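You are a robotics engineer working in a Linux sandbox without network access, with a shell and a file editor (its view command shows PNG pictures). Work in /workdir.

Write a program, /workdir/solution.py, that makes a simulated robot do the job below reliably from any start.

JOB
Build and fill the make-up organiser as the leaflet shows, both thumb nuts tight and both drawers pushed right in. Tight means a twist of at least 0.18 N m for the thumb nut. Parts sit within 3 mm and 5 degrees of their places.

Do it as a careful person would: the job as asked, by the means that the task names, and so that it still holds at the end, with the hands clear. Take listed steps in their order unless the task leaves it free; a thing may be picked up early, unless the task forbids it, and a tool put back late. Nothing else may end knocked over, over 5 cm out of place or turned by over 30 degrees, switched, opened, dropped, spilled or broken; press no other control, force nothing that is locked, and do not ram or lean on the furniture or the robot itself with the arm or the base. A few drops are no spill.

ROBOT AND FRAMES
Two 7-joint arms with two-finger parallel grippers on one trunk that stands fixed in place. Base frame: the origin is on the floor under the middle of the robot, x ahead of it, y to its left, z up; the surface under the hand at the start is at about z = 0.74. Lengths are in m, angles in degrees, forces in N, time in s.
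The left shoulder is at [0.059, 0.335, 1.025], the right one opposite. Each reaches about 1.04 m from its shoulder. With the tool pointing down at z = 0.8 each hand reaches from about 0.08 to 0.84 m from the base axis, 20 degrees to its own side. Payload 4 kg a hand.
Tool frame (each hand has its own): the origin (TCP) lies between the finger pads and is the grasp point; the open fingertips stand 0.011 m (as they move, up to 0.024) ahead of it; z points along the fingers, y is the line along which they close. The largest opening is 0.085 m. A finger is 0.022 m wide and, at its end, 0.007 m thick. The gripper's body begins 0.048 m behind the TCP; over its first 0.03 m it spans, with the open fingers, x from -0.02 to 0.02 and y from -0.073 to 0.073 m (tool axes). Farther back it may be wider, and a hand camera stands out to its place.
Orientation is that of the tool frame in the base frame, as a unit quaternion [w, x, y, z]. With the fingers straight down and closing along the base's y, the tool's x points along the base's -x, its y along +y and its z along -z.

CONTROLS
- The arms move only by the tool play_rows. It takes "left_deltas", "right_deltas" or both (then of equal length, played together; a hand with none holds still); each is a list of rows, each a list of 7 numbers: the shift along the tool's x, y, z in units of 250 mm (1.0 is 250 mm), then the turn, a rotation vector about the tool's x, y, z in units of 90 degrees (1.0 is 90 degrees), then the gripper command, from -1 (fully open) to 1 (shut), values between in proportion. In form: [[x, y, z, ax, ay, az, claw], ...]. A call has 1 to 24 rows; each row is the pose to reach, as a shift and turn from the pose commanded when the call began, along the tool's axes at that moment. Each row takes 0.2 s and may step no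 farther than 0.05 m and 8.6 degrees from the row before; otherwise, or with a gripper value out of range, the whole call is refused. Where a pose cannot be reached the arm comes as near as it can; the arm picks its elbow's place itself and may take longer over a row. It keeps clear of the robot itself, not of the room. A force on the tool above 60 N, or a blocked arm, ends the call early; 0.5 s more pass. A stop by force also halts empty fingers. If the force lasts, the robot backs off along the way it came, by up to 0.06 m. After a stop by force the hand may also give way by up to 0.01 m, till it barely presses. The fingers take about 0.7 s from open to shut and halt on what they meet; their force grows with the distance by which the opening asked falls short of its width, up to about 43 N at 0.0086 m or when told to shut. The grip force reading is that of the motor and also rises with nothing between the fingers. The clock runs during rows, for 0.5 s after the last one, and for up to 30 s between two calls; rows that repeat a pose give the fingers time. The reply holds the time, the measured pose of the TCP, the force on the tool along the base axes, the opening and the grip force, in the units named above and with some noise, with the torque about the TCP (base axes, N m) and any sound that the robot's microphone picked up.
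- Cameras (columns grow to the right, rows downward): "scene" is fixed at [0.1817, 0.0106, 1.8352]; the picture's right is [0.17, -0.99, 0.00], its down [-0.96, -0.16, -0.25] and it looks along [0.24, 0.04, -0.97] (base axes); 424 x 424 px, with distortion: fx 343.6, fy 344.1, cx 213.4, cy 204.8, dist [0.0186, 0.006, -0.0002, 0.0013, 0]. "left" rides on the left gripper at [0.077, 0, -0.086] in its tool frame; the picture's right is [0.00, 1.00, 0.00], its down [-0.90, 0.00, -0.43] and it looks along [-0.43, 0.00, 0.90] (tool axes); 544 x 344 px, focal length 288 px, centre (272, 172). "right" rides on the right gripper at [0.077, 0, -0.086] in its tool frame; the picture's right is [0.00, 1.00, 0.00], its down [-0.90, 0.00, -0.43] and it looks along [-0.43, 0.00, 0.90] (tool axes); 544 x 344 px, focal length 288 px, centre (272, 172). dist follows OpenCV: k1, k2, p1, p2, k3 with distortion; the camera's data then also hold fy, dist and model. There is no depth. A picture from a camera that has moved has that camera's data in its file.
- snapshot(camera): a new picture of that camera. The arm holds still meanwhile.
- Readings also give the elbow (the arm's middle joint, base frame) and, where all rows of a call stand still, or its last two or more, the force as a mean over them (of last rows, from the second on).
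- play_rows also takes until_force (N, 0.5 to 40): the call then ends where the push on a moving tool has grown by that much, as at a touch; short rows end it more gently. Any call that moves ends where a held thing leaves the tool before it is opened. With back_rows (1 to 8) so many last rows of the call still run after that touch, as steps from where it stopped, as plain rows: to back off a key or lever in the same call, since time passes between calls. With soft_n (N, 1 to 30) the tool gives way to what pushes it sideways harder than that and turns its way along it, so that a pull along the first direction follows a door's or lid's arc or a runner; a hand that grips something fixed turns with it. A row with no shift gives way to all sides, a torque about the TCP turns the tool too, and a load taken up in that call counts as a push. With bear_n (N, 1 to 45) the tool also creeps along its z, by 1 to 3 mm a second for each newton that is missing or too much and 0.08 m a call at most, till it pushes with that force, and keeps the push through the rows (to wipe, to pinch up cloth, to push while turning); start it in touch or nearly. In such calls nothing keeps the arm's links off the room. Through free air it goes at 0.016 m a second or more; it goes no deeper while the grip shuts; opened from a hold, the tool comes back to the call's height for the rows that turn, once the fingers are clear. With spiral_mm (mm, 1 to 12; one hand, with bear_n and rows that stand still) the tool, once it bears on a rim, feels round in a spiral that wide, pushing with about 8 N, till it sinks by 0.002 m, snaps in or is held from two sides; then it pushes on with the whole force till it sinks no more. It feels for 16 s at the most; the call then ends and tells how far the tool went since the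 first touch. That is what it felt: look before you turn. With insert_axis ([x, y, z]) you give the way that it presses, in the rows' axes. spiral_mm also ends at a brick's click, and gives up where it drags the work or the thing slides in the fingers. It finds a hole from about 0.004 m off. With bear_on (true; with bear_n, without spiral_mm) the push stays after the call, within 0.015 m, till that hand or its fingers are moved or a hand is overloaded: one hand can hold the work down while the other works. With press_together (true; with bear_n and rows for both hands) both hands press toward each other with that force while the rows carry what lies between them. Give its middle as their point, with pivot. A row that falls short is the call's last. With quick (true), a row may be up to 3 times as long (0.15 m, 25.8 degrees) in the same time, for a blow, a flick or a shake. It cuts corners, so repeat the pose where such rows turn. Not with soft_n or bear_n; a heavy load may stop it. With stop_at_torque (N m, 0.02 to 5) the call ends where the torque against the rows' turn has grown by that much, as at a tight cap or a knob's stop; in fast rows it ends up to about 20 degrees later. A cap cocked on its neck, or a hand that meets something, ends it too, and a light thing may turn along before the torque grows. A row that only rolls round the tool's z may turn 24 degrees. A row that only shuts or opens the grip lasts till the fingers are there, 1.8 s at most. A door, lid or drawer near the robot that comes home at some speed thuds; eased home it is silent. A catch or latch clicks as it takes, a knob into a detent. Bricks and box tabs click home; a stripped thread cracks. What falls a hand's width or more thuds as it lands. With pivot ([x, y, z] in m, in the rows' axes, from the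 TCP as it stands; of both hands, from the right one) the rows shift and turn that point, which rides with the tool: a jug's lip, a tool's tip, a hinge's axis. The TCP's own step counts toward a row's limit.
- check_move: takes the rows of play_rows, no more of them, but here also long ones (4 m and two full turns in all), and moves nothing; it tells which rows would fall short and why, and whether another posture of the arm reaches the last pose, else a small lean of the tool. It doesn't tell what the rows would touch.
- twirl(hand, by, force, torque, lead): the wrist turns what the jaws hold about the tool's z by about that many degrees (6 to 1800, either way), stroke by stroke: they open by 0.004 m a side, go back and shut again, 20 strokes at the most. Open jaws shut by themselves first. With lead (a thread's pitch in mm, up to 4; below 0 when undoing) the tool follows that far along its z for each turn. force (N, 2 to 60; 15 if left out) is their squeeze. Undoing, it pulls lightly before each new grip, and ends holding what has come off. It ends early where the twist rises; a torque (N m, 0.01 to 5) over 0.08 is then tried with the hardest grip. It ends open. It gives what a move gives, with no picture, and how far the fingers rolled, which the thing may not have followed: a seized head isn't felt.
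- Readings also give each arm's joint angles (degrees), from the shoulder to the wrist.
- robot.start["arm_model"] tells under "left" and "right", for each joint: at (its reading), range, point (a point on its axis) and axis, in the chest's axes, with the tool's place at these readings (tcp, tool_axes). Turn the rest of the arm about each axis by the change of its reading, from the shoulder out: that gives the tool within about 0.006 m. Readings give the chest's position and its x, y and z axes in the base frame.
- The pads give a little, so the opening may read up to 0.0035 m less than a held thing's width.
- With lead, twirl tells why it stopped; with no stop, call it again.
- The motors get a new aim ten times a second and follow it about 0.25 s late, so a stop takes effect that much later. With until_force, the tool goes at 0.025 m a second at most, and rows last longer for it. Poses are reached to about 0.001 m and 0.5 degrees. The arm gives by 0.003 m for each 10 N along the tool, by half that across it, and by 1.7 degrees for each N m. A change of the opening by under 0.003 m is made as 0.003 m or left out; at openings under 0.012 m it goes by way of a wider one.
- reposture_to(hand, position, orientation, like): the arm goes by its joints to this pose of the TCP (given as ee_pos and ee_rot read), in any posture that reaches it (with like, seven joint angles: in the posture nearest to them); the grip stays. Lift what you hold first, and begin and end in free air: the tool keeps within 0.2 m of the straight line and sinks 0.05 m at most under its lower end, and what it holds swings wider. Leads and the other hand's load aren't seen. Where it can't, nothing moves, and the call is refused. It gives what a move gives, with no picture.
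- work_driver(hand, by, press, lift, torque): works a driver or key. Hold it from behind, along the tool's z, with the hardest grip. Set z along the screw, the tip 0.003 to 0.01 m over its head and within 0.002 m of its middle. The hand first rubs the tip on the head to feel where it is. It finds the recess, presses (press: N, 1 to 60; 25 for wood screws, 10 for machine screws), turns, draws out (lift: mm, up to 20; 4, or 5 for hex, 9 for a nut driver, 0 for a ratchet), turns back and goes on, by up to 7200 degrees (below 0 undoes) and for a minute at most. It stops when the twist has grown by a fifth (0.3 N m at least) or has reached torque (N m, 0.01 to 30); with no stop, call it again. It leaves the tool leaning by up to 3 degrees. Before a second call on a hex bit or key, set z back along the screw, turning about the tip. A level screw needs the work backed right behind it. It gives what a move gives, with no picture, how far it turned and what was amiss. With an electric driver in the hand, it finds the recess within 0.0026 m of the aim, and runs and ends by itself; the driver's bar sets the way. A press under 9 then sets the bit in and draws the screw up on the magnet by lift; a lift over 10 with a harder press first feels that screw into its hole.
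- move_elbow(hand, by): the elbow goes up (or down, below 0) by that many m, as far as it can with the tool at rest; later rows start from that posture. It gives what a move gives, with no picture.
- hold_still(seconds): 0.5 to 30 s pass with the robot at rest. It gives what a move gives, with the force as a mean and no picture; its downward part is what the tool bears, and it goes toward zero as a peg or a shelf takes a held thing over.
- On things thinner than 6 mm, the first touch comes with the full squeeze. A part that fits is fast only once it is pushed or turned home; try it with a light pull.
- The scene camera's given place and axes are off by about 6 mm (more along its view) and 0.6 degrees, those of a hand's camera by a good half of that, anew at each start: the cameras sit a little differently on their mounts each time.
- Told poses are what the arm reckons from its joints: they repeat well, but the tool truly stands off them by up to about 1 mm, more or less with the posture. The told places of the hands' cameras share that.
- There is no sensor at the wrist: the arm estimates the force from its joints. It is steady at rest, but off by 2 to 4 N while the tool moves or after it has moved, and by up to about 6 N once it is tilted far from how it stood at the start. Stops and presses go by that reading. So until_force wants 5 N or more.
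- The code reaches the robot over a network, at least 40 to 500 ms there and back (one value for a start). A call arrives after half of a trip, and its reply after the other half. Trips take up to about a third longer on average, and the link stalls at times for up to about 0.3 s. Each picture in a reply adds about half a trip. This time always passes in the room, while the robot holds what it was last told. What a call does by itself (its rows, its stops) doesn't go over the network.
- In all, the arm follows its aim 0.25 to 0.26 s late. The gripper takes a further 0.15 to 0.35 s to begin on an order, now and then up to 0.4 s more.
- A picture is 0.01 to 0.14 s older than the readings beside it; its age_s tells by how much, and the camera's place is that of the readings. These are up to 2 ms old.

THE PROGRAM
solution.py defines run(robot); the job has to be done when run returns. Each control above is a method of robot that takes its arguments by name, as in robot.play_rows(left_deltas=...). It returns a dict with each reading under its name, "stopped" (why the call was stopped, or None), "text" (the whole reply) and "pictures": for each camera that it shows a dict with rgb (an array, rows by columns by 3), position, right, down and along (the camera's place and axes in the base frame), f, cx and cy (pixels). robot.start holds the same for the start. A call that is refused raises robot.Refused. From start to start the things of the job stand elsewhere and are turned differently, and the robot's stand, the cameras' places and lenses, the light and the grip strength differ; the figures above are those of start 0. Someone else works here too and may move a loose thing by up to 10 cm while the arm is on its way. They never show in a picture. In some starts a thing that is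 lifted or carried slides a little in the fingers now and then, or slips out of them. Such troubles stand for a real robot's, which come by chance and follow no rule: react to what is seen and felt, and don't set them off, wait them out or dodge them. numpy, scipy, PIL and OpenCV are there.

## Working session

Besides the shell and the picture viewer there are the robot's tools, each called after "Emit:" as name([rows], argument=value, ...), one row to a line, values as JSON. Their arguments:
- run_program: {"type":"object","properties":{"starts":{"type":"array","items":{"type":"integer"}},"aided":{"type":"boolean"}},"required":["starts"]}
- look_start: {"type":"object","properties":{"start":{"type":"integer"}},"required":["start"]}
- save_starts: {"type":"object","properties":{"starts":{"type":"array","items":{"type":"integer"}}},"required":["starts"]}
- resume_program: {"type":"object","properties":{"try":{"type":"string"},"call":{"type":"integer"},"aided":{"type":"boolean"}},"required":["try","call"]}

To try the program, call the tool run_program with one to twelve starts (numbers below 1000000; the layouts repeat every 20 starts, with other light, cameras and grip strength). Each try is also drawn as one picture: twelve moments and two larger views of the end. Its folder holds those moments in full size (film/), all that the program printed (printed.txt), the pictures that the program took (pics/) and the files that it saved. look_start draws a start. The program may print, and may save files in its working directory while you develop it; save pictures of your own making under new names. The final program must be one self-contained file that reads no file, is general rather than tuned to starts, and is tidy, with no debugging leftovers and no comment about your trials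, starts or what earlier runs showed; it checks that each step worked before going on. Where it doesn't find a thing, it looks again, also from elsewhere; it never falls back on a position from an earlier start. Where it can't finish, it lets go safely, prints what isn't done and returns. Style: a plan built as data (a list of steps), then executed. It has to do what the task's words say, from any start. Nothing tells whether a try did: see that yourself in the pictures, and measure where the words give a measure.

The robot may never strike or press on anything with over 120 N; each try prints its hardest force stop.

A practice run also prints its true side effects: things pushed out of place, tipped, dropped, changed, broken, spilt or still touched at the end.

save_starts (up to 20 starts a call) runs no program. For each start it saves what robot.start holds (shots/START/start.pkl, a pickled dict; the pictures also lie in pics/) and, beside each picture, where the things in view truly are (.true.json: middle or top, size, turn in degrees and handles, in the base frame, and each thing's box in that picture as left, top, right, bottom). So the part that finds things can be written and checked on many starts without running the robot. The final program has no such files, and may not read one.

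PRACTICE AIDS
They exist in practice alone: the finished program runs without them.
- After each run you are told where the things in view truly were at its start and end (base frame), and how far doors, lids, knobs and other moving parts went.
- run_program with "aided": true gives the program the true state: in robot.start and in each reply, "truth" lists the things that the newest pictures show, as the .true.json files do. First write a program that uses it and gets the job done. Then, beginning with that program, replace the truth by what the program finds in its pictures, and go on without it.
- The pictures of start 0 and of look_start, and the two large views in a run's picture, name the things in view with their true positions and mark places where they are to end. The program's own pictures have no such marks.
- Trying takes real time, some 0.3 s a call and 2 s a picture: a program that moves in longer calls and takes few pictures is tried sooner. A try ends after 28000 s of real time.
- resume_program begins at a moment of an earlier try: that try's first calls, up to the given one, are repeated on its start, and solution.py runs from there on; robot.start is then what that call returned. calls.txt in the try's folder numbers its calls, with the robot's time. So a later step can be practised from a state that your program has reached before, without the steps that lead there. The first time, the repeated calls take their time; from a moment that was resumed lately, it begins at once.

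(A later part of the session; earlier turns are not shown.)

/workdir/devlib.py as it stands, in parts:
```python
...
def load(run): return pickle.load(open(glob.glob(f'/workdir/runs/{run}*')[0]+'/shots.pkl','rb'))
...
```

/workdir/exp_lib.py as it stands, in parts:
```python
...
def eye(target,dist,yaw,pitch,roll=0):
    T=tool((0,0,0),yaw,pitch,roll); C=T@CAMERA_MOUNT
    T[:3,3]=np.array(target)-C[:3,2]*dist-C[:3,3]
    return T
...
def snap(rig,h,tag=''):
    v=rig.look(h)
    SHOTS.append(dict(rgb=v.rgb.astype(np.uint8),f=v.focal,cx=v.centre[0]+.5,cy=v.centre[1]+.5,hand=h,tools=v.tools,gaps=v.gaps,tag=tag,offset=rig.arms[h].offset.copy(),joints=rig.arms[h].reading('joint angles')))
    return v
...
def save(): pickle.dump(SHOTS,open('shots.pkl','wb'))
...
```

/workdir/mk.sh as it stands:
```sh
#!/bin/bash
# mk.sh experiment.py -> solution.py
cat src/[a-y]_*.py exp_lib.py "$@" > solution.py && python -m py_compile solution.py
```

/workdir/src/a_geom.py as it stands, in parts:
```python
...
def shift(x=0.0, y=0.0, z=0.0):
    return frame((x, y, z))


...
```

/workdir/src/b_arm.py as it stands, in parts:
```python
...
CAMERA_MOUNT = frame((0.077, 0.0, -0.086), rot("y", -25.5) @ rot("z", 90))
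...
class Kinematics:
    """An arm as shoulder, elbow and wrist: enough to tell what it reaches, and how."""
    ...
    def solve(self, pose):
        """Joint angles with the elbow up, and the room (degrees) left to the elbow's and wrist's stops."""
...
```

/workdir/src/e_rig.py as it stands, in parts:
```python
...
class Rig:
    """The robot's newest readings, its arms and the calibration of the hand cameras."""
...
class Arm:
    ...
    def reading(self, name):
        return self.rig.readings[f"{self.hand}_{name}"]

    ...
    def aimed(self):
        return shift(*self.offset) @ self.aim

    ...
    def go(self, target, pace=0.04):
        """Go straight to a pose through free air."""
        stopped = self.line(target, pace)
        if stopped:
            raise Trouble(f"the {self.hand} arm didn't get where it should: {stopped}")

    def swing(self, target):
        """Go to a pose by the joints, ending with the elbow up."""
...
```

View /workdir/tmp/m.png

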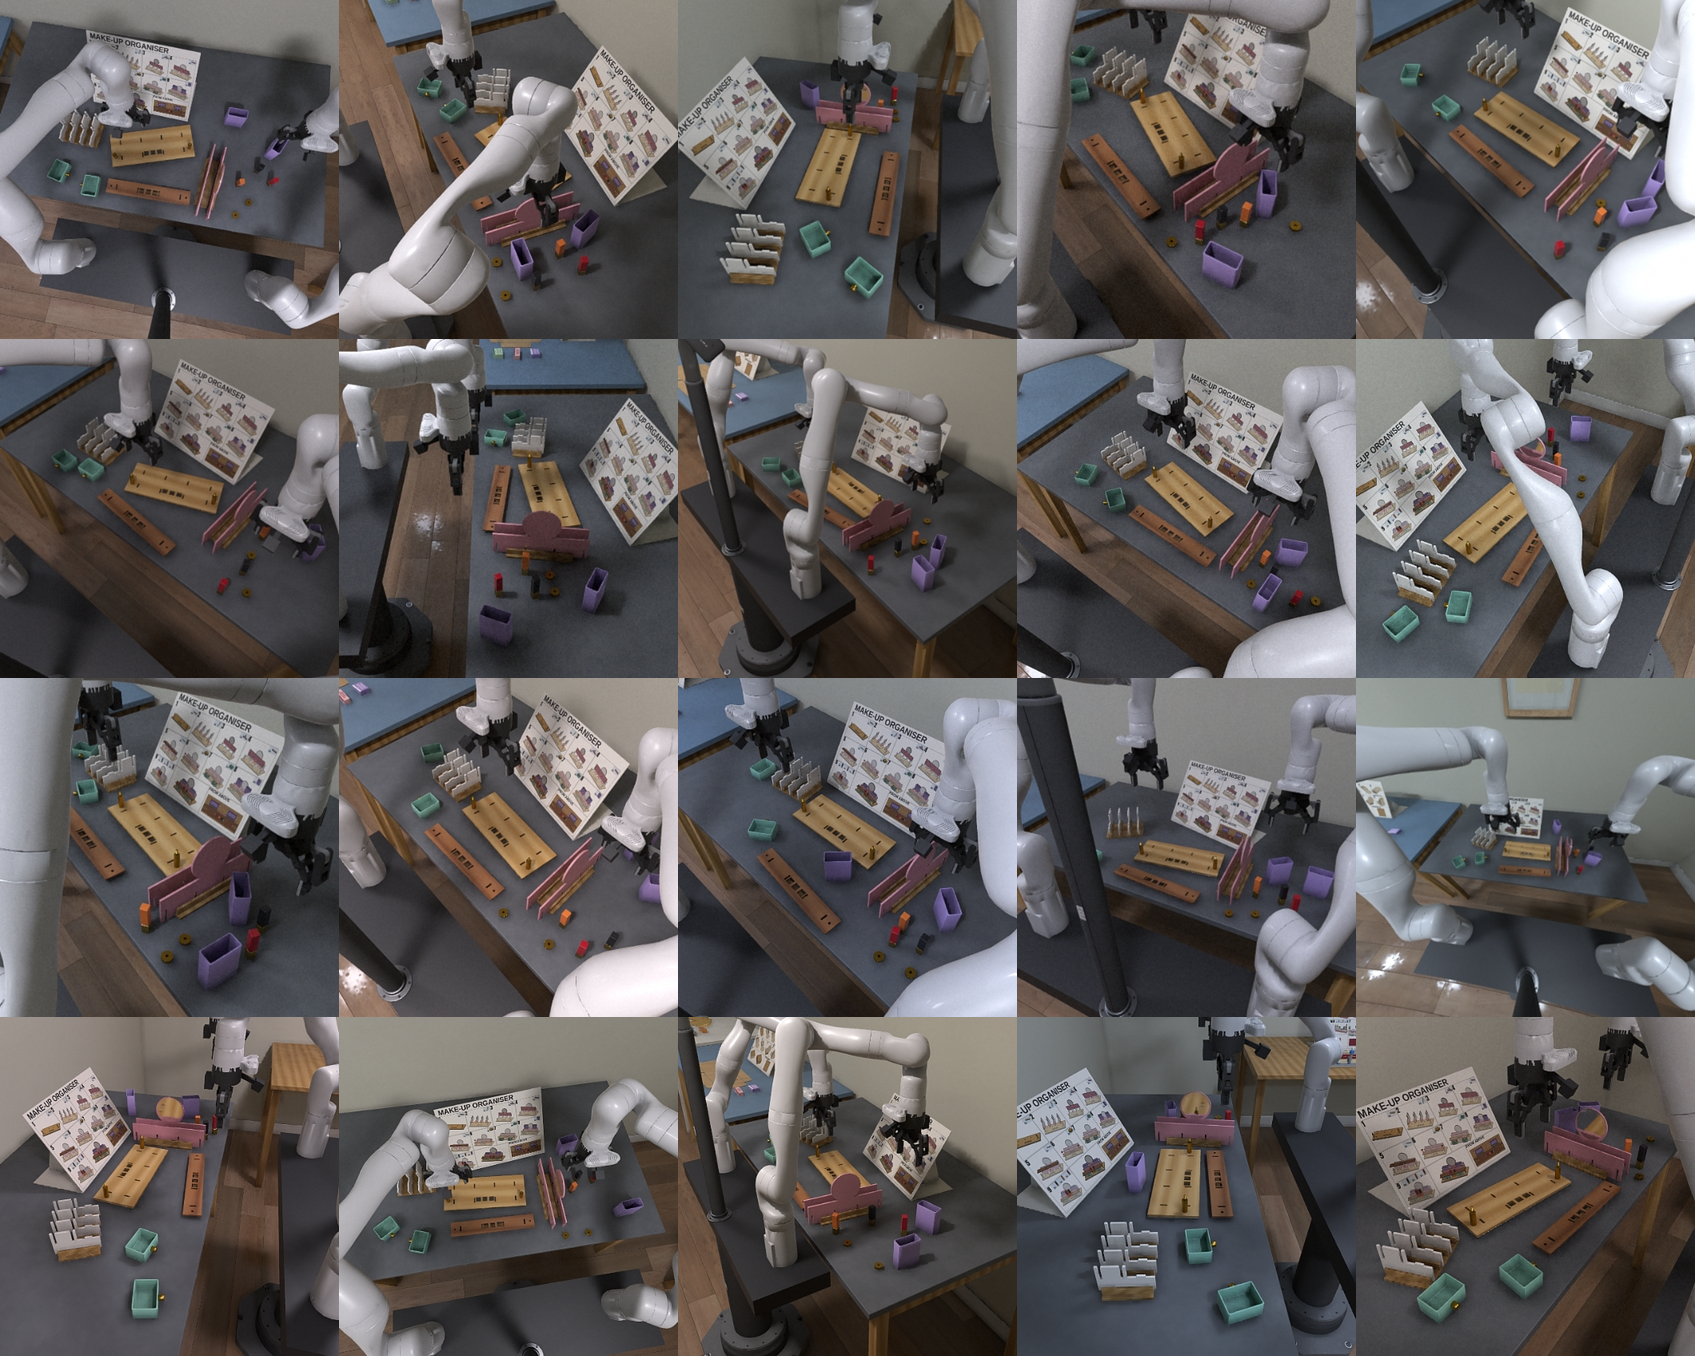

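```bash
cd /workdir && cat > x3.py <<'E'
def run(robot):
    rig=Rig(robot)
    truth={}
    for h,s in (('left',1),('right',-1)):
        A=rig.arms[h]
        A.go(shift(0,0,1.13-A.aimed()[2,3])@A.aimed())
        A.swing(eye((.34,s*.5,.74),.48,180,25.5))
    for h,s,ys in (('left',1,(.48,.12)),('right',-1,(-.40,-.08))):
        A=rig.arms[h]
        for x,y in ((.34,ys[0]),(.34,ys[1]),(.60,ys[1]),(.60,ys[0])):
            A.go(eye((x,y,.74),.48,180,25.5))
            snap(rig,h,'survey'); print(h,rig.readings['clock'],A.reading('joint angles'))
            for t in robot.snapshot(camera=h)['truth']: truth[t['name'],tuple(t['centre'])]=t
        A.swing(eye((.34,s*.5,.74),.48,180,25.5))
    pickle.dump(list(truth.values()),open('truth.pkl','wb'))
    save()
E
./mk.sh x3.py; python - <<'E'
from devlib import *
exec(open('exp_lib.py').read())
st=pickle.load(open('shots/0/start.pkl','rb'))
k=Kinematics(st,'left')
for x,y in ((.34,.5),(.34,.12),(.6,.12),(.6,.48)):
    T=eye((x,y,.74),.48,180,25.5); print(T[:3,3],T[:3,2],(T@CAMERA_MOUNT)[:3,2],k.solve(T))
E
```

```text
[0.607 0.5   0.998] [-0.431  0.    -0.903] [-0.777  0.    -0.629] (array([-14.049,  70.216,   0.   ,   0.   ,   8.397, 134.306,  18.614]), np.float64(-22.634993768439436))
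[0.607 0.12  0.998] [-0.431  0.    -0.903] [-0.777  0.    -0.629] (array([ 17.16 ,  70.491,   0.   ,   0.   , -10.096, 133.563, -22.569]), np.float64(-34.067940348579995))
[0.867 0.12  0.998] [-0.431  0.    -0.903] [-0.777  0.    -0.629] (array([ 12.591,  75.331,   0.   ,   0.   ,  -6.978, 129.422, -15.842]), np.float64(-352.3747831242852))
[0.867 0.48  0.998] [-0.431  0.    -0.903] [-0.777  0.    -0.629] (array([ -9.075,  75.166,   0.   ,   0.   ,   5.081, 129.944,  11.471]), np.float64(-336.1007501979915))
```

```bash
cd /workdir && sed -i 's/180,25.5/180,-25.5/g' x3.py && ./mk.sh x3.py; python - <<'E'
from devlib import *
exec(open('exp_lib.py').read())
st=pickle.load(open('shots/0/start.pkl','rb'))
k=Kinematics(st,'left')
for x,y in ((.34,.5),(.34,.12),(.6,.12),(.6,.48)):
    T=eye((x,y,.74),.48,180,-25.5); print(T[:3,3],T[:3,2],(T@CAMERA_MOUNT)[:3,2],k.solve(T))
E
```

```text
[0.308 0.5   1.109] [ 0.431 -0.    -0.903] [-0.  0. -1.] (array([-56.105, -14.654,   0.   , 112.59 , -22.545,  68.752,  61.893]), np.float64(28.40981544109539))
[0.308 0.12  1.109] [ 0.431 -0.    -0.903] [-0.  0. -1.] (array([ 61.434,  -9.745,   0.   , 109.085,  23.802,  69.536, -67.667]), np.float64(31.914883191915848))
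[0.568 0.12  1.109] [ 0.431 -0.    -0.903] [-0.  0. -1.] (array([ 29.284,  16.193,   0.   ,  81.19 ,  13.964,  60.767, -33.772]), np.float64(48.76652569841468))
[0.568 0.48  1.109] [ 0.431 -0.    -0.903] [-0.  0. -1.] (array([-21.853,  12.683,   0.   ,  85.884, -10.889,  58.024,  25.715]), np.float64(46.0242926946505))
```

Emit:
run_program(starts=[0,1,2,3,4,5,6,7,8,9], aided=true)

```text
start 0: the program ran to its end; ended at 66 s after 38 calls; force stops 0; side effects: none; picture: runs/009_start0/film.png
truly, at the start (base frame, m): organiser base middle [0.516, 0.152, 0.777], turned -72.0 degrees; stepped wall panel middle [0.53, 0.519, 0.789], turned -92.0 degrees; stepped wall panel middle [0.528, 0.477, 0.789], turned -92.0 degrees; stepped wall panel middle [0.526, 0.435, 0.789], turned -92.0 degrees; stepped wall panel middle [0.525, 0.393, 0.789], turned -92.0 degrees; slotted divider middle [0.401, -0.083, 0.785], turned 174.0 degrees; mirror panel middle [0.397, -0.127, 0.837], turned 174.0 degrees; deck board middle [0.322, 0.13, 0.753], turned -89.0 degrees; small drawer middle [0.305, 0.366, 0.759], turned -179.0 degrees; brush cup middle [0.581, -0.343, 0.789], turned 154.0 degrees; small drawer middle [0.341, 0.492, 0.759], turned -13.0 degrees; brush cup middle [0.682, -0.169, 0.789], turned 88.0 degrees; lipstick middle [0.442, -0.344, 0.781], turned -57.0 degrees; lipstick middle [0.415, -0.219, 0.781], turned -77.0 degrees; lipstick middle [0.485, -0.287, 0.781], turned -112.0 degrees; thumb nut middle [0.292, -0.223, 0.746], turned -7.0 degrees
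truly, at the end (base frame, m): organiser base middle [0.516, 0.152, 0.777], turned -72.0 degrees; stepped wall panel middle [0.53, 0.519, 0.789], turned -92.0 degrees; stepped wall panel middle [0.528, 0.477, 0.789], turned -92.0 degrees; stepped wall panel middle [0.526, 0.435, 0.789], turned -92.0 degrees; stepped wall panel middle [0.525, 0.393, 0.789], turned -92.0 degrees; slotted divider middle [0.401, -0.083, 0.785], turned 174.0 degrees; mirror panel middle [0.397, -0.127, 0.837], turned 174.0 degrees; deck board middle [0.322, 0.13, 0.753], turned -89.0 degrees; small drawer middle [0.305, 0.366, 0.759], turned -179.0 degrees; brush cup middle [0.581, -0.343, 0.789], turned 154.0 degrees; small drawer middle [0.341, 0.492, 0.759], turned -13.0 degrees; brush cup middle [0.682, -0.169, 0.789], turned 88.0 degrees; lipstick middle [0.442, -0.344, 0.781], turned -57.0 degrees; lipstick middle [0.415, -0.219, 0.781], turned -77.0 degrees; lipstick middle [0.485, -0.287, 0.781], turned -112.0 degrees; thumb nut middle [0.292, -0.223, 0.746], turned -7.0 degrees
left 17.0 [-54.4, -17.0, -0.8, 114.0, -22.0, 68.6, 59.1]
left 22.9 [-51.9, -44.8, -48.1, 107.9, -34.8, 78.0, 5.2]
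left 27.8 [-107.4, -37.5, -92.1, 79.6, -42.0, 72.0, 9.7]
left 33.7 [-156.4, -26.7, -104.4, 84.1, -46.1, 73.3, 54.1]
right 44.2 [-53.7, -25.9, -10.3, 118.1, -23.3, 69.7, 48.5]
right 49.5 [-50.7, -43.7, -55.3, 103.6, -33.7, 76.8, -4.1]
right 54.4 [-106.2, -38.4, -96.0, 75.5, -39.7, 72.1, 2.7]
right 59.3 [-139.8, -23.7, -101.2, 88.3, -40.3, 67.6, 42.7]

start 1: the program ran to its end; ended at 50 s after 38 calls; force stops 0; side effects: none; picture: runs/009_start1/film.png
truly, at the start (base frame, m): organiser base middle [0.599, 0.084, 0.777], turned 105.0 degrees; stepped wall panel middle [0.648, 0.439, 0.789], turned -118.0 degrees; stepped wall panel middle [0.628, 0.402, 0.789], turned -118.0 degrees; stepped wall panel middle [0.608, 0.365, 0.789], turned -118.0 degrees; stepped wall panel middle [0.588, 0.328, 0.789], turned -118.0 degrees; slotted divider middle [0.516, -0.144, 0.785], turned 176.0 degrees; mirror panel middle [0.513, -0.188, 0.837], turned 176.0 degrees; deck board middle [0.395, 0.11, 0.753], turned -85.0 degrees; small drawer middle [0.453, 0.369, 0.759], turned -154.0 degrees; brush cup middle [0.437, -0.275, 0.789], turned -94.0 degrees; small drawer middle [0.412, 0.506, 0.759], turned -35.0 degrees; brush cup middle [0.639, -0.262, 0.789], turned -158.0 degrees; lipstick middle [0.582, -0.354, 0.781], turned -108.0 degrees; lipstick middle [0.549, -0.286, 0.781], turned -87.0 degrees; lipstick middle [0.448, -0.342, 0.781], turned -86.0 degrees; thumb nut middle [0.378, -0.237, 0.746], turned 46.0 degrees
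truly, at the end (base frame, m): organiser base middle [0.599, 0.084, 0.777], turned 105.0 degrees; stepped wall panel middle [0.648, 0.439, 0.789], turned -118.0 degrees; stepped wall panel middle [0.628, 0.402, 0.789], turned -118.0 degrees; stepped wall panel middle [0.608, 0.365, 0.789], turned -118.0 degrees; stepped wall panel middle [0.588, 0.328, 0.789], turned -118.0 degrees; slotted divider middle [0.516, -0.144, 0.785], turned 176.0 degrees; mirror panel middle [0.513, -0.188, 0.837], turned 176.0 degrees; deck board middle [0.395, 0.11, 0.753], turned -85.0 degrees; small drawer middle [0.453, 0.369, 0.759], turned -154.0 degrees; brush cup middle [0.437, -0.275, 0.789], turned -94.0 degrees; small drawer middle [0.412, 0.506, 0.759], turned -35.0 degrees; brush cup middle [0.639, -0.262, 0.789], turned -158.0 degrees; lipstick middle [0.582, -0.354, 0.781], turned -108.0 degrees; lipstick middle [0.549, -0.286, 0.781], turned -87.0 degrees; lipstick middle [0.448, -0.342, 0.781], turned -86.0 degrees; thumb nut middle [0.378, -0.237, 0.746], turned 46.0 degrees
left 13.8 [-54.8, -17.0, -1.1, 114.1, -22.3, 68.7, 59.2]
left 18.0 [-51.2, -44.3, -48.7, 107.8, -34.3, 77.2, 4.0]
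left 21.4 [-107.0, -37.4, -92.6, 79.6, -41.6, 71.4, 9.0]
left 25.5 [-156.2, -26.3, -104.6, 84.5, -45.8, 72.8, 53.9]
right 33.6 [-55.0, -25.9, -11.0, 118.0, -23.6, 70.2, 48.8]
right 37.4 [-51.2, -44.0, -55.0, 103.7, -34.2, 77.1, -3.4]
right 40.8 [-106.3, -38.5, -95.7, 75.7, -40.1, 72.2, 3.1]
right 44.7 [-140.4, -24.1, -101.3, 88.2, -40.8, 67.8, 43.2]

start 2: the program ran to its end; ended at 49 s after 38 calls; force stops 0; side effects: none; picture: runs/009_start2/film.png
truly, at the start (base frame, m): organiser base middle [0.532, 0.052, 0.777], turned -90.0 degrees; stepped wall panel middle [0.631, 0.476, 0.789], turned -81.0 degrees; stepped wall panel middle [0.637, 0.435, 0.789], turned -81.0 degrees; stepped wall panel middle [0.644, 0.393, 0.789], turned -81.0 degrees; stepped wall panel middle [0.65, 0.352, 0.789], turned -81.0 degrees; slotted divider middle [0.5, -0.153, 0.785], turned -180.0 degrees; mirror panel middle [0.5, -0.197, 0.837], turned -180.0 degrees; deck board middle [0.335, 0.126, 0.753], turned -89.0 degrees; small drawer middle [0.496, 0.343, 0.759], turned -49.0 degrees; brush cup middle [0.702, -0.27, 0.789], turned -32.0 degrees; small drawer middle [0.357, 0.433, 0.759], turned 150.0 degrees; brush cup middle [0.514, -0.288, 0.789], turned -27.0 degrees; lipstick middle [0.367, -0.343, 0.781], turned -64.0 degrees; lipstick middle [0.41, -0.241, 0.781], turned -86.0 degrees; lipstick middle [0.489, -0.359, 0.781], turned -86.0 degrees; thumb nut middle [0.343, -0.238, 0.746], turned -25.0 degrees
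truly, at the end (base frame, m): organiser base middle [0.532, 0.052, 0.777], turned -90.0 degrees; stepped wall panel middle [0.631, 0.476, 0.789], turned -81.0 degrees; stepped wall panel middle [0.637, 0.435, 0.789], turned -81.0 degrees; stepped wall panel middle [0.644, 0.393, 0.789], turned -81.0 degrees; stepped wall panel middle [0.65, 0.352, 0.789], turned -81.0 degrees; slotted divider middle [0.5, -0.153, 0.785], turned -180.0 degrees; mirror panel middle [0.5, -0.197, 0.837], turned -180.0 degrees; deck board middle [0.335, 0.126, 0.753], turned -89.0 degrees; small drawer middle [0.496, 0.343, 0.759], turned -49.0 degrees; brush cup middle [0.702, -0.27, 0.789], turned -32.0 degrees; small drawer middle [0.357, 0.433, 0.759], turned 150.0 degrees; brush cup middle [0.514, -0.288, 0.789], turned -27.0 degrees; lipstick middle [0.367, -0.343, 0.781], turned -64.0 degrees; lipstick middle [0.41, -0.241, 0.781], turned -86.0 degrees; lipstick middle [0.489, -0.359, 0.781], turned -86.0 degrees; thumb nut middle [0.343, -0.238, 0.746], turned -25.0 degrees
left 14.8 [-53.5, -17.0, -0.3, 114.1, -21.7, 68.4, 58.5]
left 18.8 [-51.9, -44.8, -48.5, 107.7, -34.9, 77.9, 4.6]
left 21.9 [-107.2, -37.1, -93.3, 79.5, -40.9, 71.2, 8.5]
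left 25.7 [-156.2, -26.2, -105.0, 84.6, -45.5, 72.5, 53.7]
right 33.5 [-53.1, -25.9, -9.7, 118.2, -23.3, 69.7, 48.5]
right 36.9 [-50.6, -43.5, -55.4, 103.8, -33.5, 76.4, -4.2]
right 40.1 [-106.3, -38.3, -96.1, 75.7, -39.5, 71.9, 2.7]
right 43.4 [-140.3, -23.8, -101.6, 88.2, -40.4, 67.4, 42.9]

start 3: the program ran to its end; ended at 56 s after 38 calls; force stops 0; side effects: none; picture: runs/009_start3/film.png
truly, at the start (base frame, m): organiser base middle [0.594, -0.019, 0.777], turned -104.0 degrees; stepped wall panel middle [0.591, 0.342, 0.789], turned -72.0 degrees; stepped wall panel middle [0.604, 0.302, 0.789], turned -72.0 degrees; stepped wall panel middle [0.617, 0.262, 0.789], turned -72.0 degrees; stepped wall panel middle [0.63, 0.222, 0.789], turned -72.0 degrees; slotted divider middle [0.57, -0.255, 0.785], turned -180.0 degrees; mirror panel middle [0.57, -0.299, 0.837], turned -180.0 degrees; deck board middle [0.381, -0.064, 0.753], turned -92.0 degrees; small drawer middle [0.462, 0.319, 0.759], turned -110.0 degrees; brush cup middle [0.402, -0.458, 0.789], turned -68.0 degrees; small drawer middle [0.574, 0.494, 0.759], turned -147.0 degrees; brush cup middle [0.616, -0.385, 0.789], turned -137.0 degrees; lipstick middle [0.422, -0.362, 0.781], turned -58.0 degrees; lipstick middle [0.538, -0.394, 0.781], turned -70.0 degrees; lipstick middle [0.489, -0.362, 0.781], turned -96.0 degrees; thumb nut middle [0.367, -0.324, 0.746], turned -106.0 degrees
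truly, at the end (base frame, m): organiser base middle [0.594, -0.019, 0.777], turned -104.0 degrees; stepped wall panel middle [0.591, 0.342, 0.789], turned -72.0 degrees; stepped wall panel middle [0.604, 0.302, 0.789], turned -72.0 degrees; stepped wall panel middle [0.617, 0.262, 0.789], turned -72.0 degrees; stepped wall panel middle [0.63, 0.222, 0.789], turned -72.0 degrees; slotted divider middle [0.57, -0.255, 0.785], turned -180.0 degrees; mirror panel middle [0.57, -0.299, 0.837], turned -180.0 degrees; deck board middle [0.381, -0.064, 0.753], turned -92.0 degrees; small drawer middle [0.462, 0.319, 0.759], turned -110.0 degrees; brush cup middle [0.402, -0.458, 0.789], turned -68.0 degrees; small drawer middle [0.574, 0.494, 0.759], turned -147.0 degrees; brush cup middle [0.616, -0.385, 0.789], turned -137.0 degrees; lipstick middle [0.422, -0.362, 0.781], turned -58.0 degrees; lipstick middle [0.538, -0.394, 0.781], turned -70.0 degrees; lipstick middle [0.489, -0.362, 0.781], turned -96.0 degrees; thumb nut middle [0.367, -0.324, 0.746], turned -106.0 degrees
left 20.5 [-54.3, -17.1, -0.9, 114.2, -22.1, 68.5, 59.2]
left 24.3 [-51.9, -44.6, -48.5, 107.7, -34.7, 77.7, 5.0]
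left 27.6 [-107.2, -37.8, -92.0, 79.5, -42.1, 71.8, 9.6]
left 31.3 [-156.4, -26.6, -104.4, 84.3, -46.2, 73.0, 54.3]
right 39.1 [-55.0, -26.2, -10.7, 118.3, -24.0, 70.0, 49.5]
right 43.2 [-51.2, -43.8, -55.4, 103.7, -34.1, 76.9, -3.8]
right 46.4 [-106.3, -38.6, -95.8, 75.4, -39.9, 72.4, 2.8]
right 50.1 [-140.0, -24.2, -101.2, 88.0, -40.5, 67.8, 42.7]

start 4: the program ran to its end; ended at 60 s after 38 calls; force stops 0; side effects: none; picture: runs/009_start4/film.png
truly, at the start (base frame, m): organiser base middle [0.469, 0.204, 0.777], turned -83.0 degrees; stepped wall panel middle [0.562, 0.555, 0.789], turned -77.0 degrees; stepped wall panel middle [0.571, 0.514, 0.789], turned -77.0 degrees; stepped wall panel middle [0.58, 0.473, 0.789], turned -77.0 degrees; stepped wall panel middle [0.59, 0.432, 0.789], turned -77.0 degrees; slotted divider middle [0.436, -0.046, 0.785], turned -175.0 degrees; mirror panel middle [0.439, -0.09, 0.837], turned -175.0 degrees; deck board middle [0.298, 0.187, 0.753], turned -88.0 degrees; small drawer middle [0.319, 0.444, 0.759], turned -85.0 degrees; brush cup middle [0.454, -0.241, 0.789], turned -32.0 degrees; small drawer middle [0.337, 0.66, 0.759], turned 44.0 degrees; brush cup middle [0.576, -0.219, 0.789], turned -165.0 degrees; lipstick middle [0.231, -0.169, 0.781], turned -114.0 degrees; lipstick middle [0.376, -0.182, 0.781], turned -93.0 degrees; lipstick middle [0.329, -0.233, 0.781], turned -52.0 degrees; thumb nut middle [0.429, -0.149, 0.746], turned 4.0 degrees
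truly, at the end (base frame, m): organiser base middle [0.469, 0.204, 0.777], turned -83.0 degrees; stepped wall panel middle [0.562, 0.555, 0.789], turned -77.0 degrees; stepped wall panel middle [0.571, 0.514, 0.789], turned -77.0 degrees; stepped wall panel middle [0.58, 0.473, 0.789], turned -77.0 degrees; stepped wall panel middle [0.59, 0.432, 0.789], turned -77.0 degrees; slotted divider middle [0.436, -0.046, 0.785], turned -175.0 degrees; mirror panel middle [0.439, -0.09, 0.837], turned -175.0 degrees; deck board middle [0.298, 0.187, 0.753], turned -88.0 degrees; small drawer middle [0.319, 0.444, 0.759], turned -85.0 degrees; brush cup middle [0.454, -0.241, 0.789], turned -32.0 degrees; small drawer middle [0.337, 0.66, 0.759], turned 44.0 degrees; brush cup middle [0.576, -0.219, 0.789], turned -165.0 degrees; lipstick middle [0.231, -0.169, 0.781], turned -114.0 degrees; lipstick middle [0.376, -0.182, 0.781], turned -93.0 degrees; lipstick middle [0.329, -0.233, 0.781], turned -52.0 degrees; thumb nut middle [0.429, -0.149, 0.746], turned 4.0 degrees
left 15.6 [-55.7, -17.0, -1.9, 114.0, -22.3, 68.8, 59.4]
left 21.0 [-51.8, -45.0, -47.9, 108.1, -34.9, 78.2, 5.3]
left 26.0 [-106.9, -36.7, -93.2, 79.8, -40.5, 71.3, 8.7]
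left 30.9 [-156.3, -26.0, -105.0, 84.6, -45.3, 72.5, 53.9]
right 40.0 [-53.1, -25.9, -10.1, 118.1, -23.0, 69.7, 48.0]
right 44.9 [-50.6, -43.7, -55.2, 103.8, -33.6, 76.8, -4.1]
right 49.1 [-106.1, -38.3, -96.0, 75.7, -39.5, 72.1, 2.7]
right 53.7 [-140.0, -23.8, -101.4, 88.3, -40.2, 67.6, 42.7]

start 5: the program ran to its end; ended at 51 s after 38 calls; force stops 0; side effects: none; picture: runs/009_start5/film.png
truly, at the start (base frame, m): organiser base middle [0.649, 0.168, 0.777], turned -68.0 degrees; stepped wall panel middle [0.622, 0.585, 0.789], turned -87.0 degrees; stepped wall panel middle [0.624, 0.543, 0.789], turned -87.0 degrees; stepped wall panel middle [0.626, 0.501, 0.789], turned -87.0 degrees; stepped wall panel middle [0.629, 0.459, 0.789], turned -87.0 degrees; slotted divider middle [0.659, -0.059, 0.785], turned 176.0 degrees; mirror panel middle [0.656, -0.103, 0.837], turned 176.0 degrees; deck board middle [0.45, 0.185, 0.753], turned -95.0 degrees; small drawer middle [0.504, 0.459, 0.759], turned -87.0 degrees; brush cup middle [0.721, -0.321, 0.789], turned 37.0 degrees; small drawer middle [0.473, 0.571, 0.759], turned -92.0 degrees; brush cup middle [0.817, -0.223, 0.789], turned 118.0 degrees; lipstick middle [0.428, -0.182, 0.781], turned -90.0 degrees; lipstick middle [0.669, -0.187, 0.781], turned -104.0 degrees; lipstick middle [0.521, -0.201, 0.781], turned -64.0 degrees; thumb nut middle [0.587, -0.193, 0.746], turned 49.0 degrees
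truly, at the end (base frame, m): organiser base middle [0.649, 0.168, 0.777], turned -68.0 degrees; stepped wall panel middle [0.622, 0.585, 0.789], turned -87.0 degrees; stepped wall panel middle [0.624, 0.543, 0.789], turned -87.0 degrees; stepped wall panel middle [0.626, 0.501, 0.789], turned -87.0 degrees; stepped wall panel middle [0.629, 0.459, 0.789], turned -87.0 degrees; slotted divider middle [0.659, -0.059, 0.785], turned 176.0 degrees; mirror panel middle [0.656, -0.103, 0.837], turned 176.0 degrees; deck board middle [0.45, 0.185, 0.753], turned -95.0 degrees; small drawer middle [0.504, 0.459, 0.759], turned -87.0 degrees; brush cup middle [0.721, -0.321, 0.789], turned 37.0 degrees; small drawer middle [0.473, 0.571, 0.759], turned -92.0 degrees; brush cup middle [0.817, -0.223, 0.789], turned 118.0 degrees; lipstick middle [0.428, -0.182, 0.781], turned -90.0 degrees; lipstick middle [0.669, -0.187, 0.781], turned -104.0 degrees; lipstick middle [0.521, -0.201, 0.781], turned -64.0 degrees; thumb nut middle [0.587, -0.193, 0.746], turned 49.0 degrees
left 14.5 [-54.6, -16.8, -1.1, 113.8, -22.0, 68.9, 59.1]
left 18.8 [-50.9, -44.5, -48.4, 108.0, -34.4, 77.4, 4.0]
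left 22.3 [-106.6, -37.2, -92.3, 80.0, -41.5, 71.3, 9.0]
left 26.2 [-156.1, -26.2, -104.6, 84.7, -45.8, 72.8, 54.0]
right 34.3 [-54.3, -25.9, -10.6, 118.0, -23.4, 70.0, 48.8]
right 38.2 [-50.7, -43.5, -55.2, 103.7, -33.6, 76.9, -3.9]
right 41.6 [-106.3, -38.2, -96.0, 75.8, -39.7, 72.0, 2.9]
right 45.5 [-140.6, -23.9, -101.6, 88.2, -40.6, 67.7, 43.1]

start 6: the program ran to its end; ended at 52 s after 38 calls; force stops 0; side effects: none; picture: runs/009_start6/film.png
truly, at the start (base frame, m): organiser base middle [0.686, 0.127, 0.777], turned -82.0 degrees; stepped wall panel middle [0.652, 0.489, 0.789], turned -99.0 degrees; stepped wall panel middle [0.646, 0.447, 0.789], turned -99.0 degrees; stepped wall panel middle [0.639, 0.406, 0.789], turned -99.0 degrees; stepped wall panel middle [0.633, 0.364, 0.789], turned -99.0 degrees; slotted divider middle [0.644, -0.104, 0.785], turned 173.0 degrees; mirror panel middle [0.639, -0.148, 0.837], turned 173.0 degrees; deck board middle [0.516, 0.115, 0.753], turned -97.0 degrees; small drawer middle [0.51, 0.447, 0.759], turned -15.0 degrees; brush cup middle [0.505, -0.419, 0.789], turned -24.0 degrees; small drawer middle [0.59, 0.605, 0.759], turned -150.0 degrees; brush cup middle [0.771, -0.318, 0.789], turned -121.0 degrees; lipstick middle [0.513, -0.288, 0.781], turned -70.0 degrees; lipstick middle [0.591, -0.213, 0.781], turned -104.0 degrees; lipstick middle [0.613, -0.296, 0.781], turned -68.0 degrees; thumb nut middle [0.661, -0.231, 0.746], turned 114.0 degrees
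truly, at the end (base frame, m): organiser base middle [0.686, 0.127, 0.777], turned -82.0 degrees; stepped wall panel middle [0.652, 0.489, 0.789], turned -99.0 degrees; stepped wall panel middle [0.646, 0.447, 0.789], turned -99.0 degrees; stepped wall panel middle [0.639, 0.406, 0.789], turned -99.0 degrees; stepped wall panel middle [0.633, 0.364, 0.789], turned -99.0 degrees; slotted divider middle [0.644, -0.104, 0.785], turned 173.0 degrees; mirror panel middle [0.639, -0.148, 0.837], turned 173.0 degrees; deck board middle [0.516, 0.115, 0.753], turned -97.0 degrees; small drawer middle [0.51, 0.447, 0.759], turned -15.0 degrees; brush cup middle [0.505, -0.419, 0.789], turned -24.0 degrees; small drawer middle [0.59, 0.605, 0.759], turned -150.0 degrees; brush cup middle [0.771, -0.318, 0.789], turned -121.0 degrees; lipstick middle [0.513, -0.288, 0.781], turned -70.0 degrees; lipstick middle [0.591, -0.213, 0.781], turned -104.0 degrees; lipstick middle [0.613, -0.296, 0.781], turned -68.0 degrees; thumb nut middle [0.661, -0.231, 0.746], turned 114.0 degrees
left 13.9 [-54.4, -17.0, -0.9, 114.0, -22.1, 68.8, 59.1]
left 17.9 [-50.8, -44.2, -48.4, 108.0, -34.2, 77.3, 4.1]
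left 21.5 [-106.9, -36.7, -93.2, 79.9, -40.7, 71.1, 8.7]
left 25.5 [-156.5, -26.1, -105.1, 84.6, -45.5, 72.7, 54.1]
right 33.9 [-54.4, -26.0, -10.6, 118.1, -23.5, 70.0, 48.7]
right 38.4 [-50.7, -43.6, -55.1, 103.8, -33.6, 76.8, -4.1]
right 42.8 [-106.0, -38.4, -95.6, 75.8, -39.8, 72.2, 2.7]
right 46.5 [-139.9, -23.7, -101.1, 88.5, -40.4, 67.5, 42.7]

start 7: the program ran to its end; ended at 56 s after 38 calls; force stops 0; side effects: none; picture: runs/009_start7/film.png
truly, at the start (base frame, m): organiser base middle [0.488, 0.0, 0.777], turned 93.0 degrees; stepped wall panel middle [0.525, 0.392, 0.789], turned -110.0 degrees; stepped wall panel middle [0.511, 0.353, 0.789], turned -110.0 degrees; stepped wall panel middle [0.497, 0.313, 0.789], turned -110.0 degrees; stepped wall panel middle [0.483, 0.274, 0.789], turned -110.0 degrees; slotted divider middle [0.415, -0.249, 0.785], turned 177.0 degrees; mirror panel middle [0.413, -0.293, 0.837], turned 177.0 degrees; deck board middle [0.32, -0.02, 0.753], turned -78.0 degrees; small drawer middle [0.343, 0.228, 0.759], turned 85.0 degrees; brush cup middle [0.382, -0.548, 0.789], turned 81.0 degrees; small drawer middle [0.321, 0.382, 0.759], turned 147.0 degrees; brush cup middle [0.495, -0.506, 0.789], turned 29.0 degrees; lipstick middle [0.271, -0.409, 0.781], turned -52.0 degrees; lipstick middle [0.477, -0.411, 0.781], turned -108.0 degrees; lipstick middle [0.404, -0.399, 0.781], turned -99.0 degrees; thumb nut middle [0.616, -0.334, 0.746], turned 163.0 degrees
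truly, at the end (base frame, m): organiser base middle [0.488, 0.0, 0.777], turned 93.0 degrees; stepped wall panel middle [0.525, 0.392, 0.789], turned -110.0 degrees; stepped wall panel middle [0.511, 0.353, 0.789], turned -110.0 degrees; stepped wall panel middle [0.497, 0.313, 0.789], turned -110.0 degrees; stepped wall panel middle [0.483, 0.274, 0.789], turned -110.0 degrees; slotted divider middle [0.415, -0.249, 0.785], turned 177.0 degrees; mirror panel middle [0.413, -0.293, 0.837], turned 177.0 degrees; deck board middle [0.32, -0.02, 0.753], turned -78.0 degrees; small drawer middle [0.343, 0.228, 0.759], turned 85.0 degrees; brush cup middle [0.382, -0.548, 0.789], turned 81.0 degrees; small drawer middle [0.321, 0.382, 0.759], turned 147.0 degrees; brush cup middle [0.495, -0.506, 0.789], turned 29.0 degrees; lipstick middle [0.271, -0.409, 0.781], turned -52.0 degrees; lipstick middle [0.477, -0.411, 0.781], turned -108.0 degrees; lipstick middle [0.404, -0.399, 0.781], turned -99.0 degrees; thumb nut middle [0.616, -0.334, 0.746], turned 163.0 degrees
left 20.8 [-54.5, -17.0, -0.8, 114.1, -22.2, 68.7, 59.3]
left 24.7 [-51.7, -45.1, -47.8, 108.1, -35.0, 78.0, 5.3]
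left 28.0 [-106.9, -36.5, -93.3, 80.1, -40.5, 70.8, 8.7]
left 31.9 [-156.7, -26.0, -105.3, 84.6, -45.5, 72.6, 54.0]
right 39.9 [-54.5, -25.9, -10.7, 118.0, -23.5, 70.0, 48.8]
right 43.7 [-51.2, -44.2, -55.0, 103.8, -34.3, 77.2, -3.4]
right 47.2 [-106.2, -38.6, -95.5, 75.7, -40.2, 72.4, 3.1]
right 50.7 [-140.1, -24.0, -101.1, 88.2, -40.6, 67.9, 43.0]

start 8: the program ran to its end; ended at 59 s after 38 calls; force stops 0; side effects: none; picture: runs/009_start8/film.png
truly, at the start (base frame, m): organiser base middle [0.597, 0.068, 0.777], turned -103.0 degrees; stepped wall panel middle [0.614, 0.44, 0.789], turned -102.0 degrees; stepped wall panel middle [0.605, 0.399, 0.789], turned -102.0 degrees; stepped wall panel middle [0.596, 0.358, 0.789], turned -102.0 degrees; stepped wall panel middle [0.587, 0.317, 0.789], turned -102.0 degrees; slotted divider middle [0.558, -0.189, 0.785], turned 179.0 degrees; mirror panel middle [0.557, -0.233, 0.837], turned 179.0 degrees; deck board middle [0.432, 0.019, 0.753], turned -91.0 degrees; small drawer middle [0.422, 0.268, 0.759], turned -125.0 degrees; brush cup middle [0.575, -0.341, 0.789], turned -66.0 degrees; small drawer middle [0.452, 0.448, 0.759], turned -159.0 degrees; brush cup middle [0.416, -0.341, 0.789], turned 177.0 degrees; lipstick middle [0.453, -0.414, 0.781], turned -87.0 degrees; lipstick middle [0.514, -0.286, 0.781], turned -100.0 degrees; lipstick middle [0.496, -0.328, 0.781], turned -101.0 degrees; thumb nut middle [0.435, -0.288, 0.746], turned 8.0 degrees
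truly, at the end (base frame, m): organiser base middle [0.597, 0.068, 0.777], turned -103.0 degrees; stepped wall panel middle [0.614, 0.44, 0.789], turned -102.0 degrees; stepped wall panel middle [0.605, 0.399, 0.789], turned -102.0 degrees; stepped wall panel middle [0.596, 0.358, 0.789], turned -102.0 degrees; stepped wall panel middle [0.587, 0.317, 0.789], turned -102.0 degrees; slotted divider middle [0.558, -0.189, 0.785], turned 179.0 degrees; mirror panel middle [0.557, -0.233, 0.837], turned 179.0 degrees; deck board middle [0.432, 0.019, 0.753], turned -91.0 degrees; small drawer middle [0.422, 0.268, 0.759], turned -125.0 degrees; brush cup middle [0.575, -0.341, 0.789], turned -66.0 degrees; small drawer middle [0.452, 0.448, 0.759], turned -159.0 degrees; brush cup middle [0.416, -0.341, 0.789], turned 177.0 degrees; lipstick middle [0.453, -0.414, 0.781], turned -87.0 degrees; lipstick middle [0.514, -0.286, 0.781], turned -100.0 degrees; lipstick middle [0.496, -0.328, 0.781], turned -101.0 degrees; thumb nut middle [0.435, -0.288, 0.746], turned 8.0 degrees
left 14.8 [-54.3, -16.8, -0.7, 113.9, -22.0, 68.8, 59.0]
left 19.5 [-52.0, -45.0, -47.8, 108.1, -35.1, 78.3, 5.6]
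left 23.7 [-107.1, -37.4, -92.1, 79.7, -41.8, 72.0, 9.6]
left 28.3 [-156.6, -26.4, -104.4, 84.7, -46.3, 72.9, 54.8]
right 37.3 [-54.2, -26.0, -10.8, 118.1, -23.4, 69.8, 48.6]
right 41.9 [-50.7, -43.7, -55.4, 103.5, -33.6, 77.0, -4.3]
right 46.8 [-106.0, -38.3, -95.9, 75.7, -39.6, 72.2, 2.6]
right 52.0 [-139.9, -23.9, -101.4, 88.3, -40.4, 67.5, 42.6]

start 9: the program ran to its end; ended at 52 s after 38 calls; force stops 0; side effects: none; picture: runs/009_start9/film.png
truly, at the start (base frame, m): organiser base middle [0.514, 0.072, 0.777], turned -99.0 degrees; stepped wall panel middle [0.556, 0.425, 0.789], turned -83.0 degrees; stepped wall panel middle [0.562, 0.383, 0.789], turned -83.0 degrees; stepped wall panel middle [0.567, 0.342, 0.789], turned -83.0 degrees; stepped wall panel middle [0.573, 0.3, 0.789], turned -83.0 degrees; slotted divider middle [0.524, -0.152, 0.785], turned -179.0 degrees; mirror panel middle [0.525, -0.196, 0.837], turned -179.0 degrees; deck board middle [0.349, 0.09, 0.753], turned -87.0 degrees; small drawer middle [0.428, 0.401, 0.759], turned 113.0 degrees; brush cup middle [0.456, -0.468, 0.789], turned 26.0 degrees; small drawer middle [0.535, 0.518, 0.759], turned 78.0 degrees; brush cup middle [0.687, -0.276, 0.789], turned -29.0 degrees; lipstick middle [0.536, -0.373, 0.781], turned -95.0 degrees; lipstick middle [0.446, -0.254, 0.781], turned -100.0 degrees; lipstick middle [0.482, -0.31, 0.781], turned -85.0 degrees; thumb nut middle [0.313, -0.18, 0.746], turned 58.0 degrees
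truly, at the end (base frame, m): organiser base middle [0.514, 0.072, 0.777], turned -99.0 degrees; stepped wall panel middle [0.556, 0.425, 0.789], turned -83.0 degrees; stepped wall panel middle [0.562, 0.383, 0.789], turned -83.0 degrees; stepped wall panel middle [0.567, 0.342, 0.789], turned -83.0 degrees; stepped wall panel middle [0.573, 0.3, 0.789], turned -83.0 degrees; slotted divider middle [0.524, -0.152, 0.785], turned -179.0 degrees; mirror panel middle [0.525, -0.196, 0.837], turned -179.0 degrees; deck board middle [0.349, 0.09, 0.753], turned -87.0 degrees; small drawer middle [0.428, 0.401, 0.759], turned 113.0 degrees; brush cup middle [0.456, -0.468, 0.789], turned 26.0 degrees; small drawer middle [0.535, 0.518, 0.759], turned 78.0 degrees; brush cup middle [0.687, -0.276, 0.789], turned -29.0 degrees; lipstick middle [0.536, -0.373, 0.781], turned -95.0 degrees; lipstick middle [0.446, -0.254, 0.781], turned -100.0 degrees; lipstick middle [0.482, -0.31, 0.781], turned -85.0 degrees; thumb nut middle [0.313, -0.18, 0.746], turned 58.0 degrees
left 14.0 [-54.2, -17.0, -0.6, 114.1, -22.1, 68.7, 59.2]
left 18.2 [-51.6, -44.8, -47.9, 108.2, -34.9, 77.8, 5.3]
left 21.9 [-107.1, -37.3, -92.1, 80.1, -41.9, 71.5, 9.8]
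left 26.0 [-156.8, -26.5, -104.6, 84.2, -46.2, 73.3, 54.4]
right 34.4 [-54.3, -25.9, -10.7, 118.0, -23.3, 69.9, 48.5]
right 38.5 [-50.7, -43.8, -55.5, 103.6, -33.6, 76.8, -4.4]
right 42.2 [-106.1, -38.5, -95.9, 75.6, -39.6, 72.3, 2.5]
right 46.3 [-139.8, -23.9, -101.2, 88.4, -40.2, 67.5, 42.6]
```

```bash
cd /workdir && sed -i "s/A.go(eye((x,y,.74)/A.swing(eye((x,y,.74)/; s/; print(h,rig.readings\['clock'\],A.reading('joint angles'))//" x3.py && ./mk.sh x3.py
```

```text
(no output)
```

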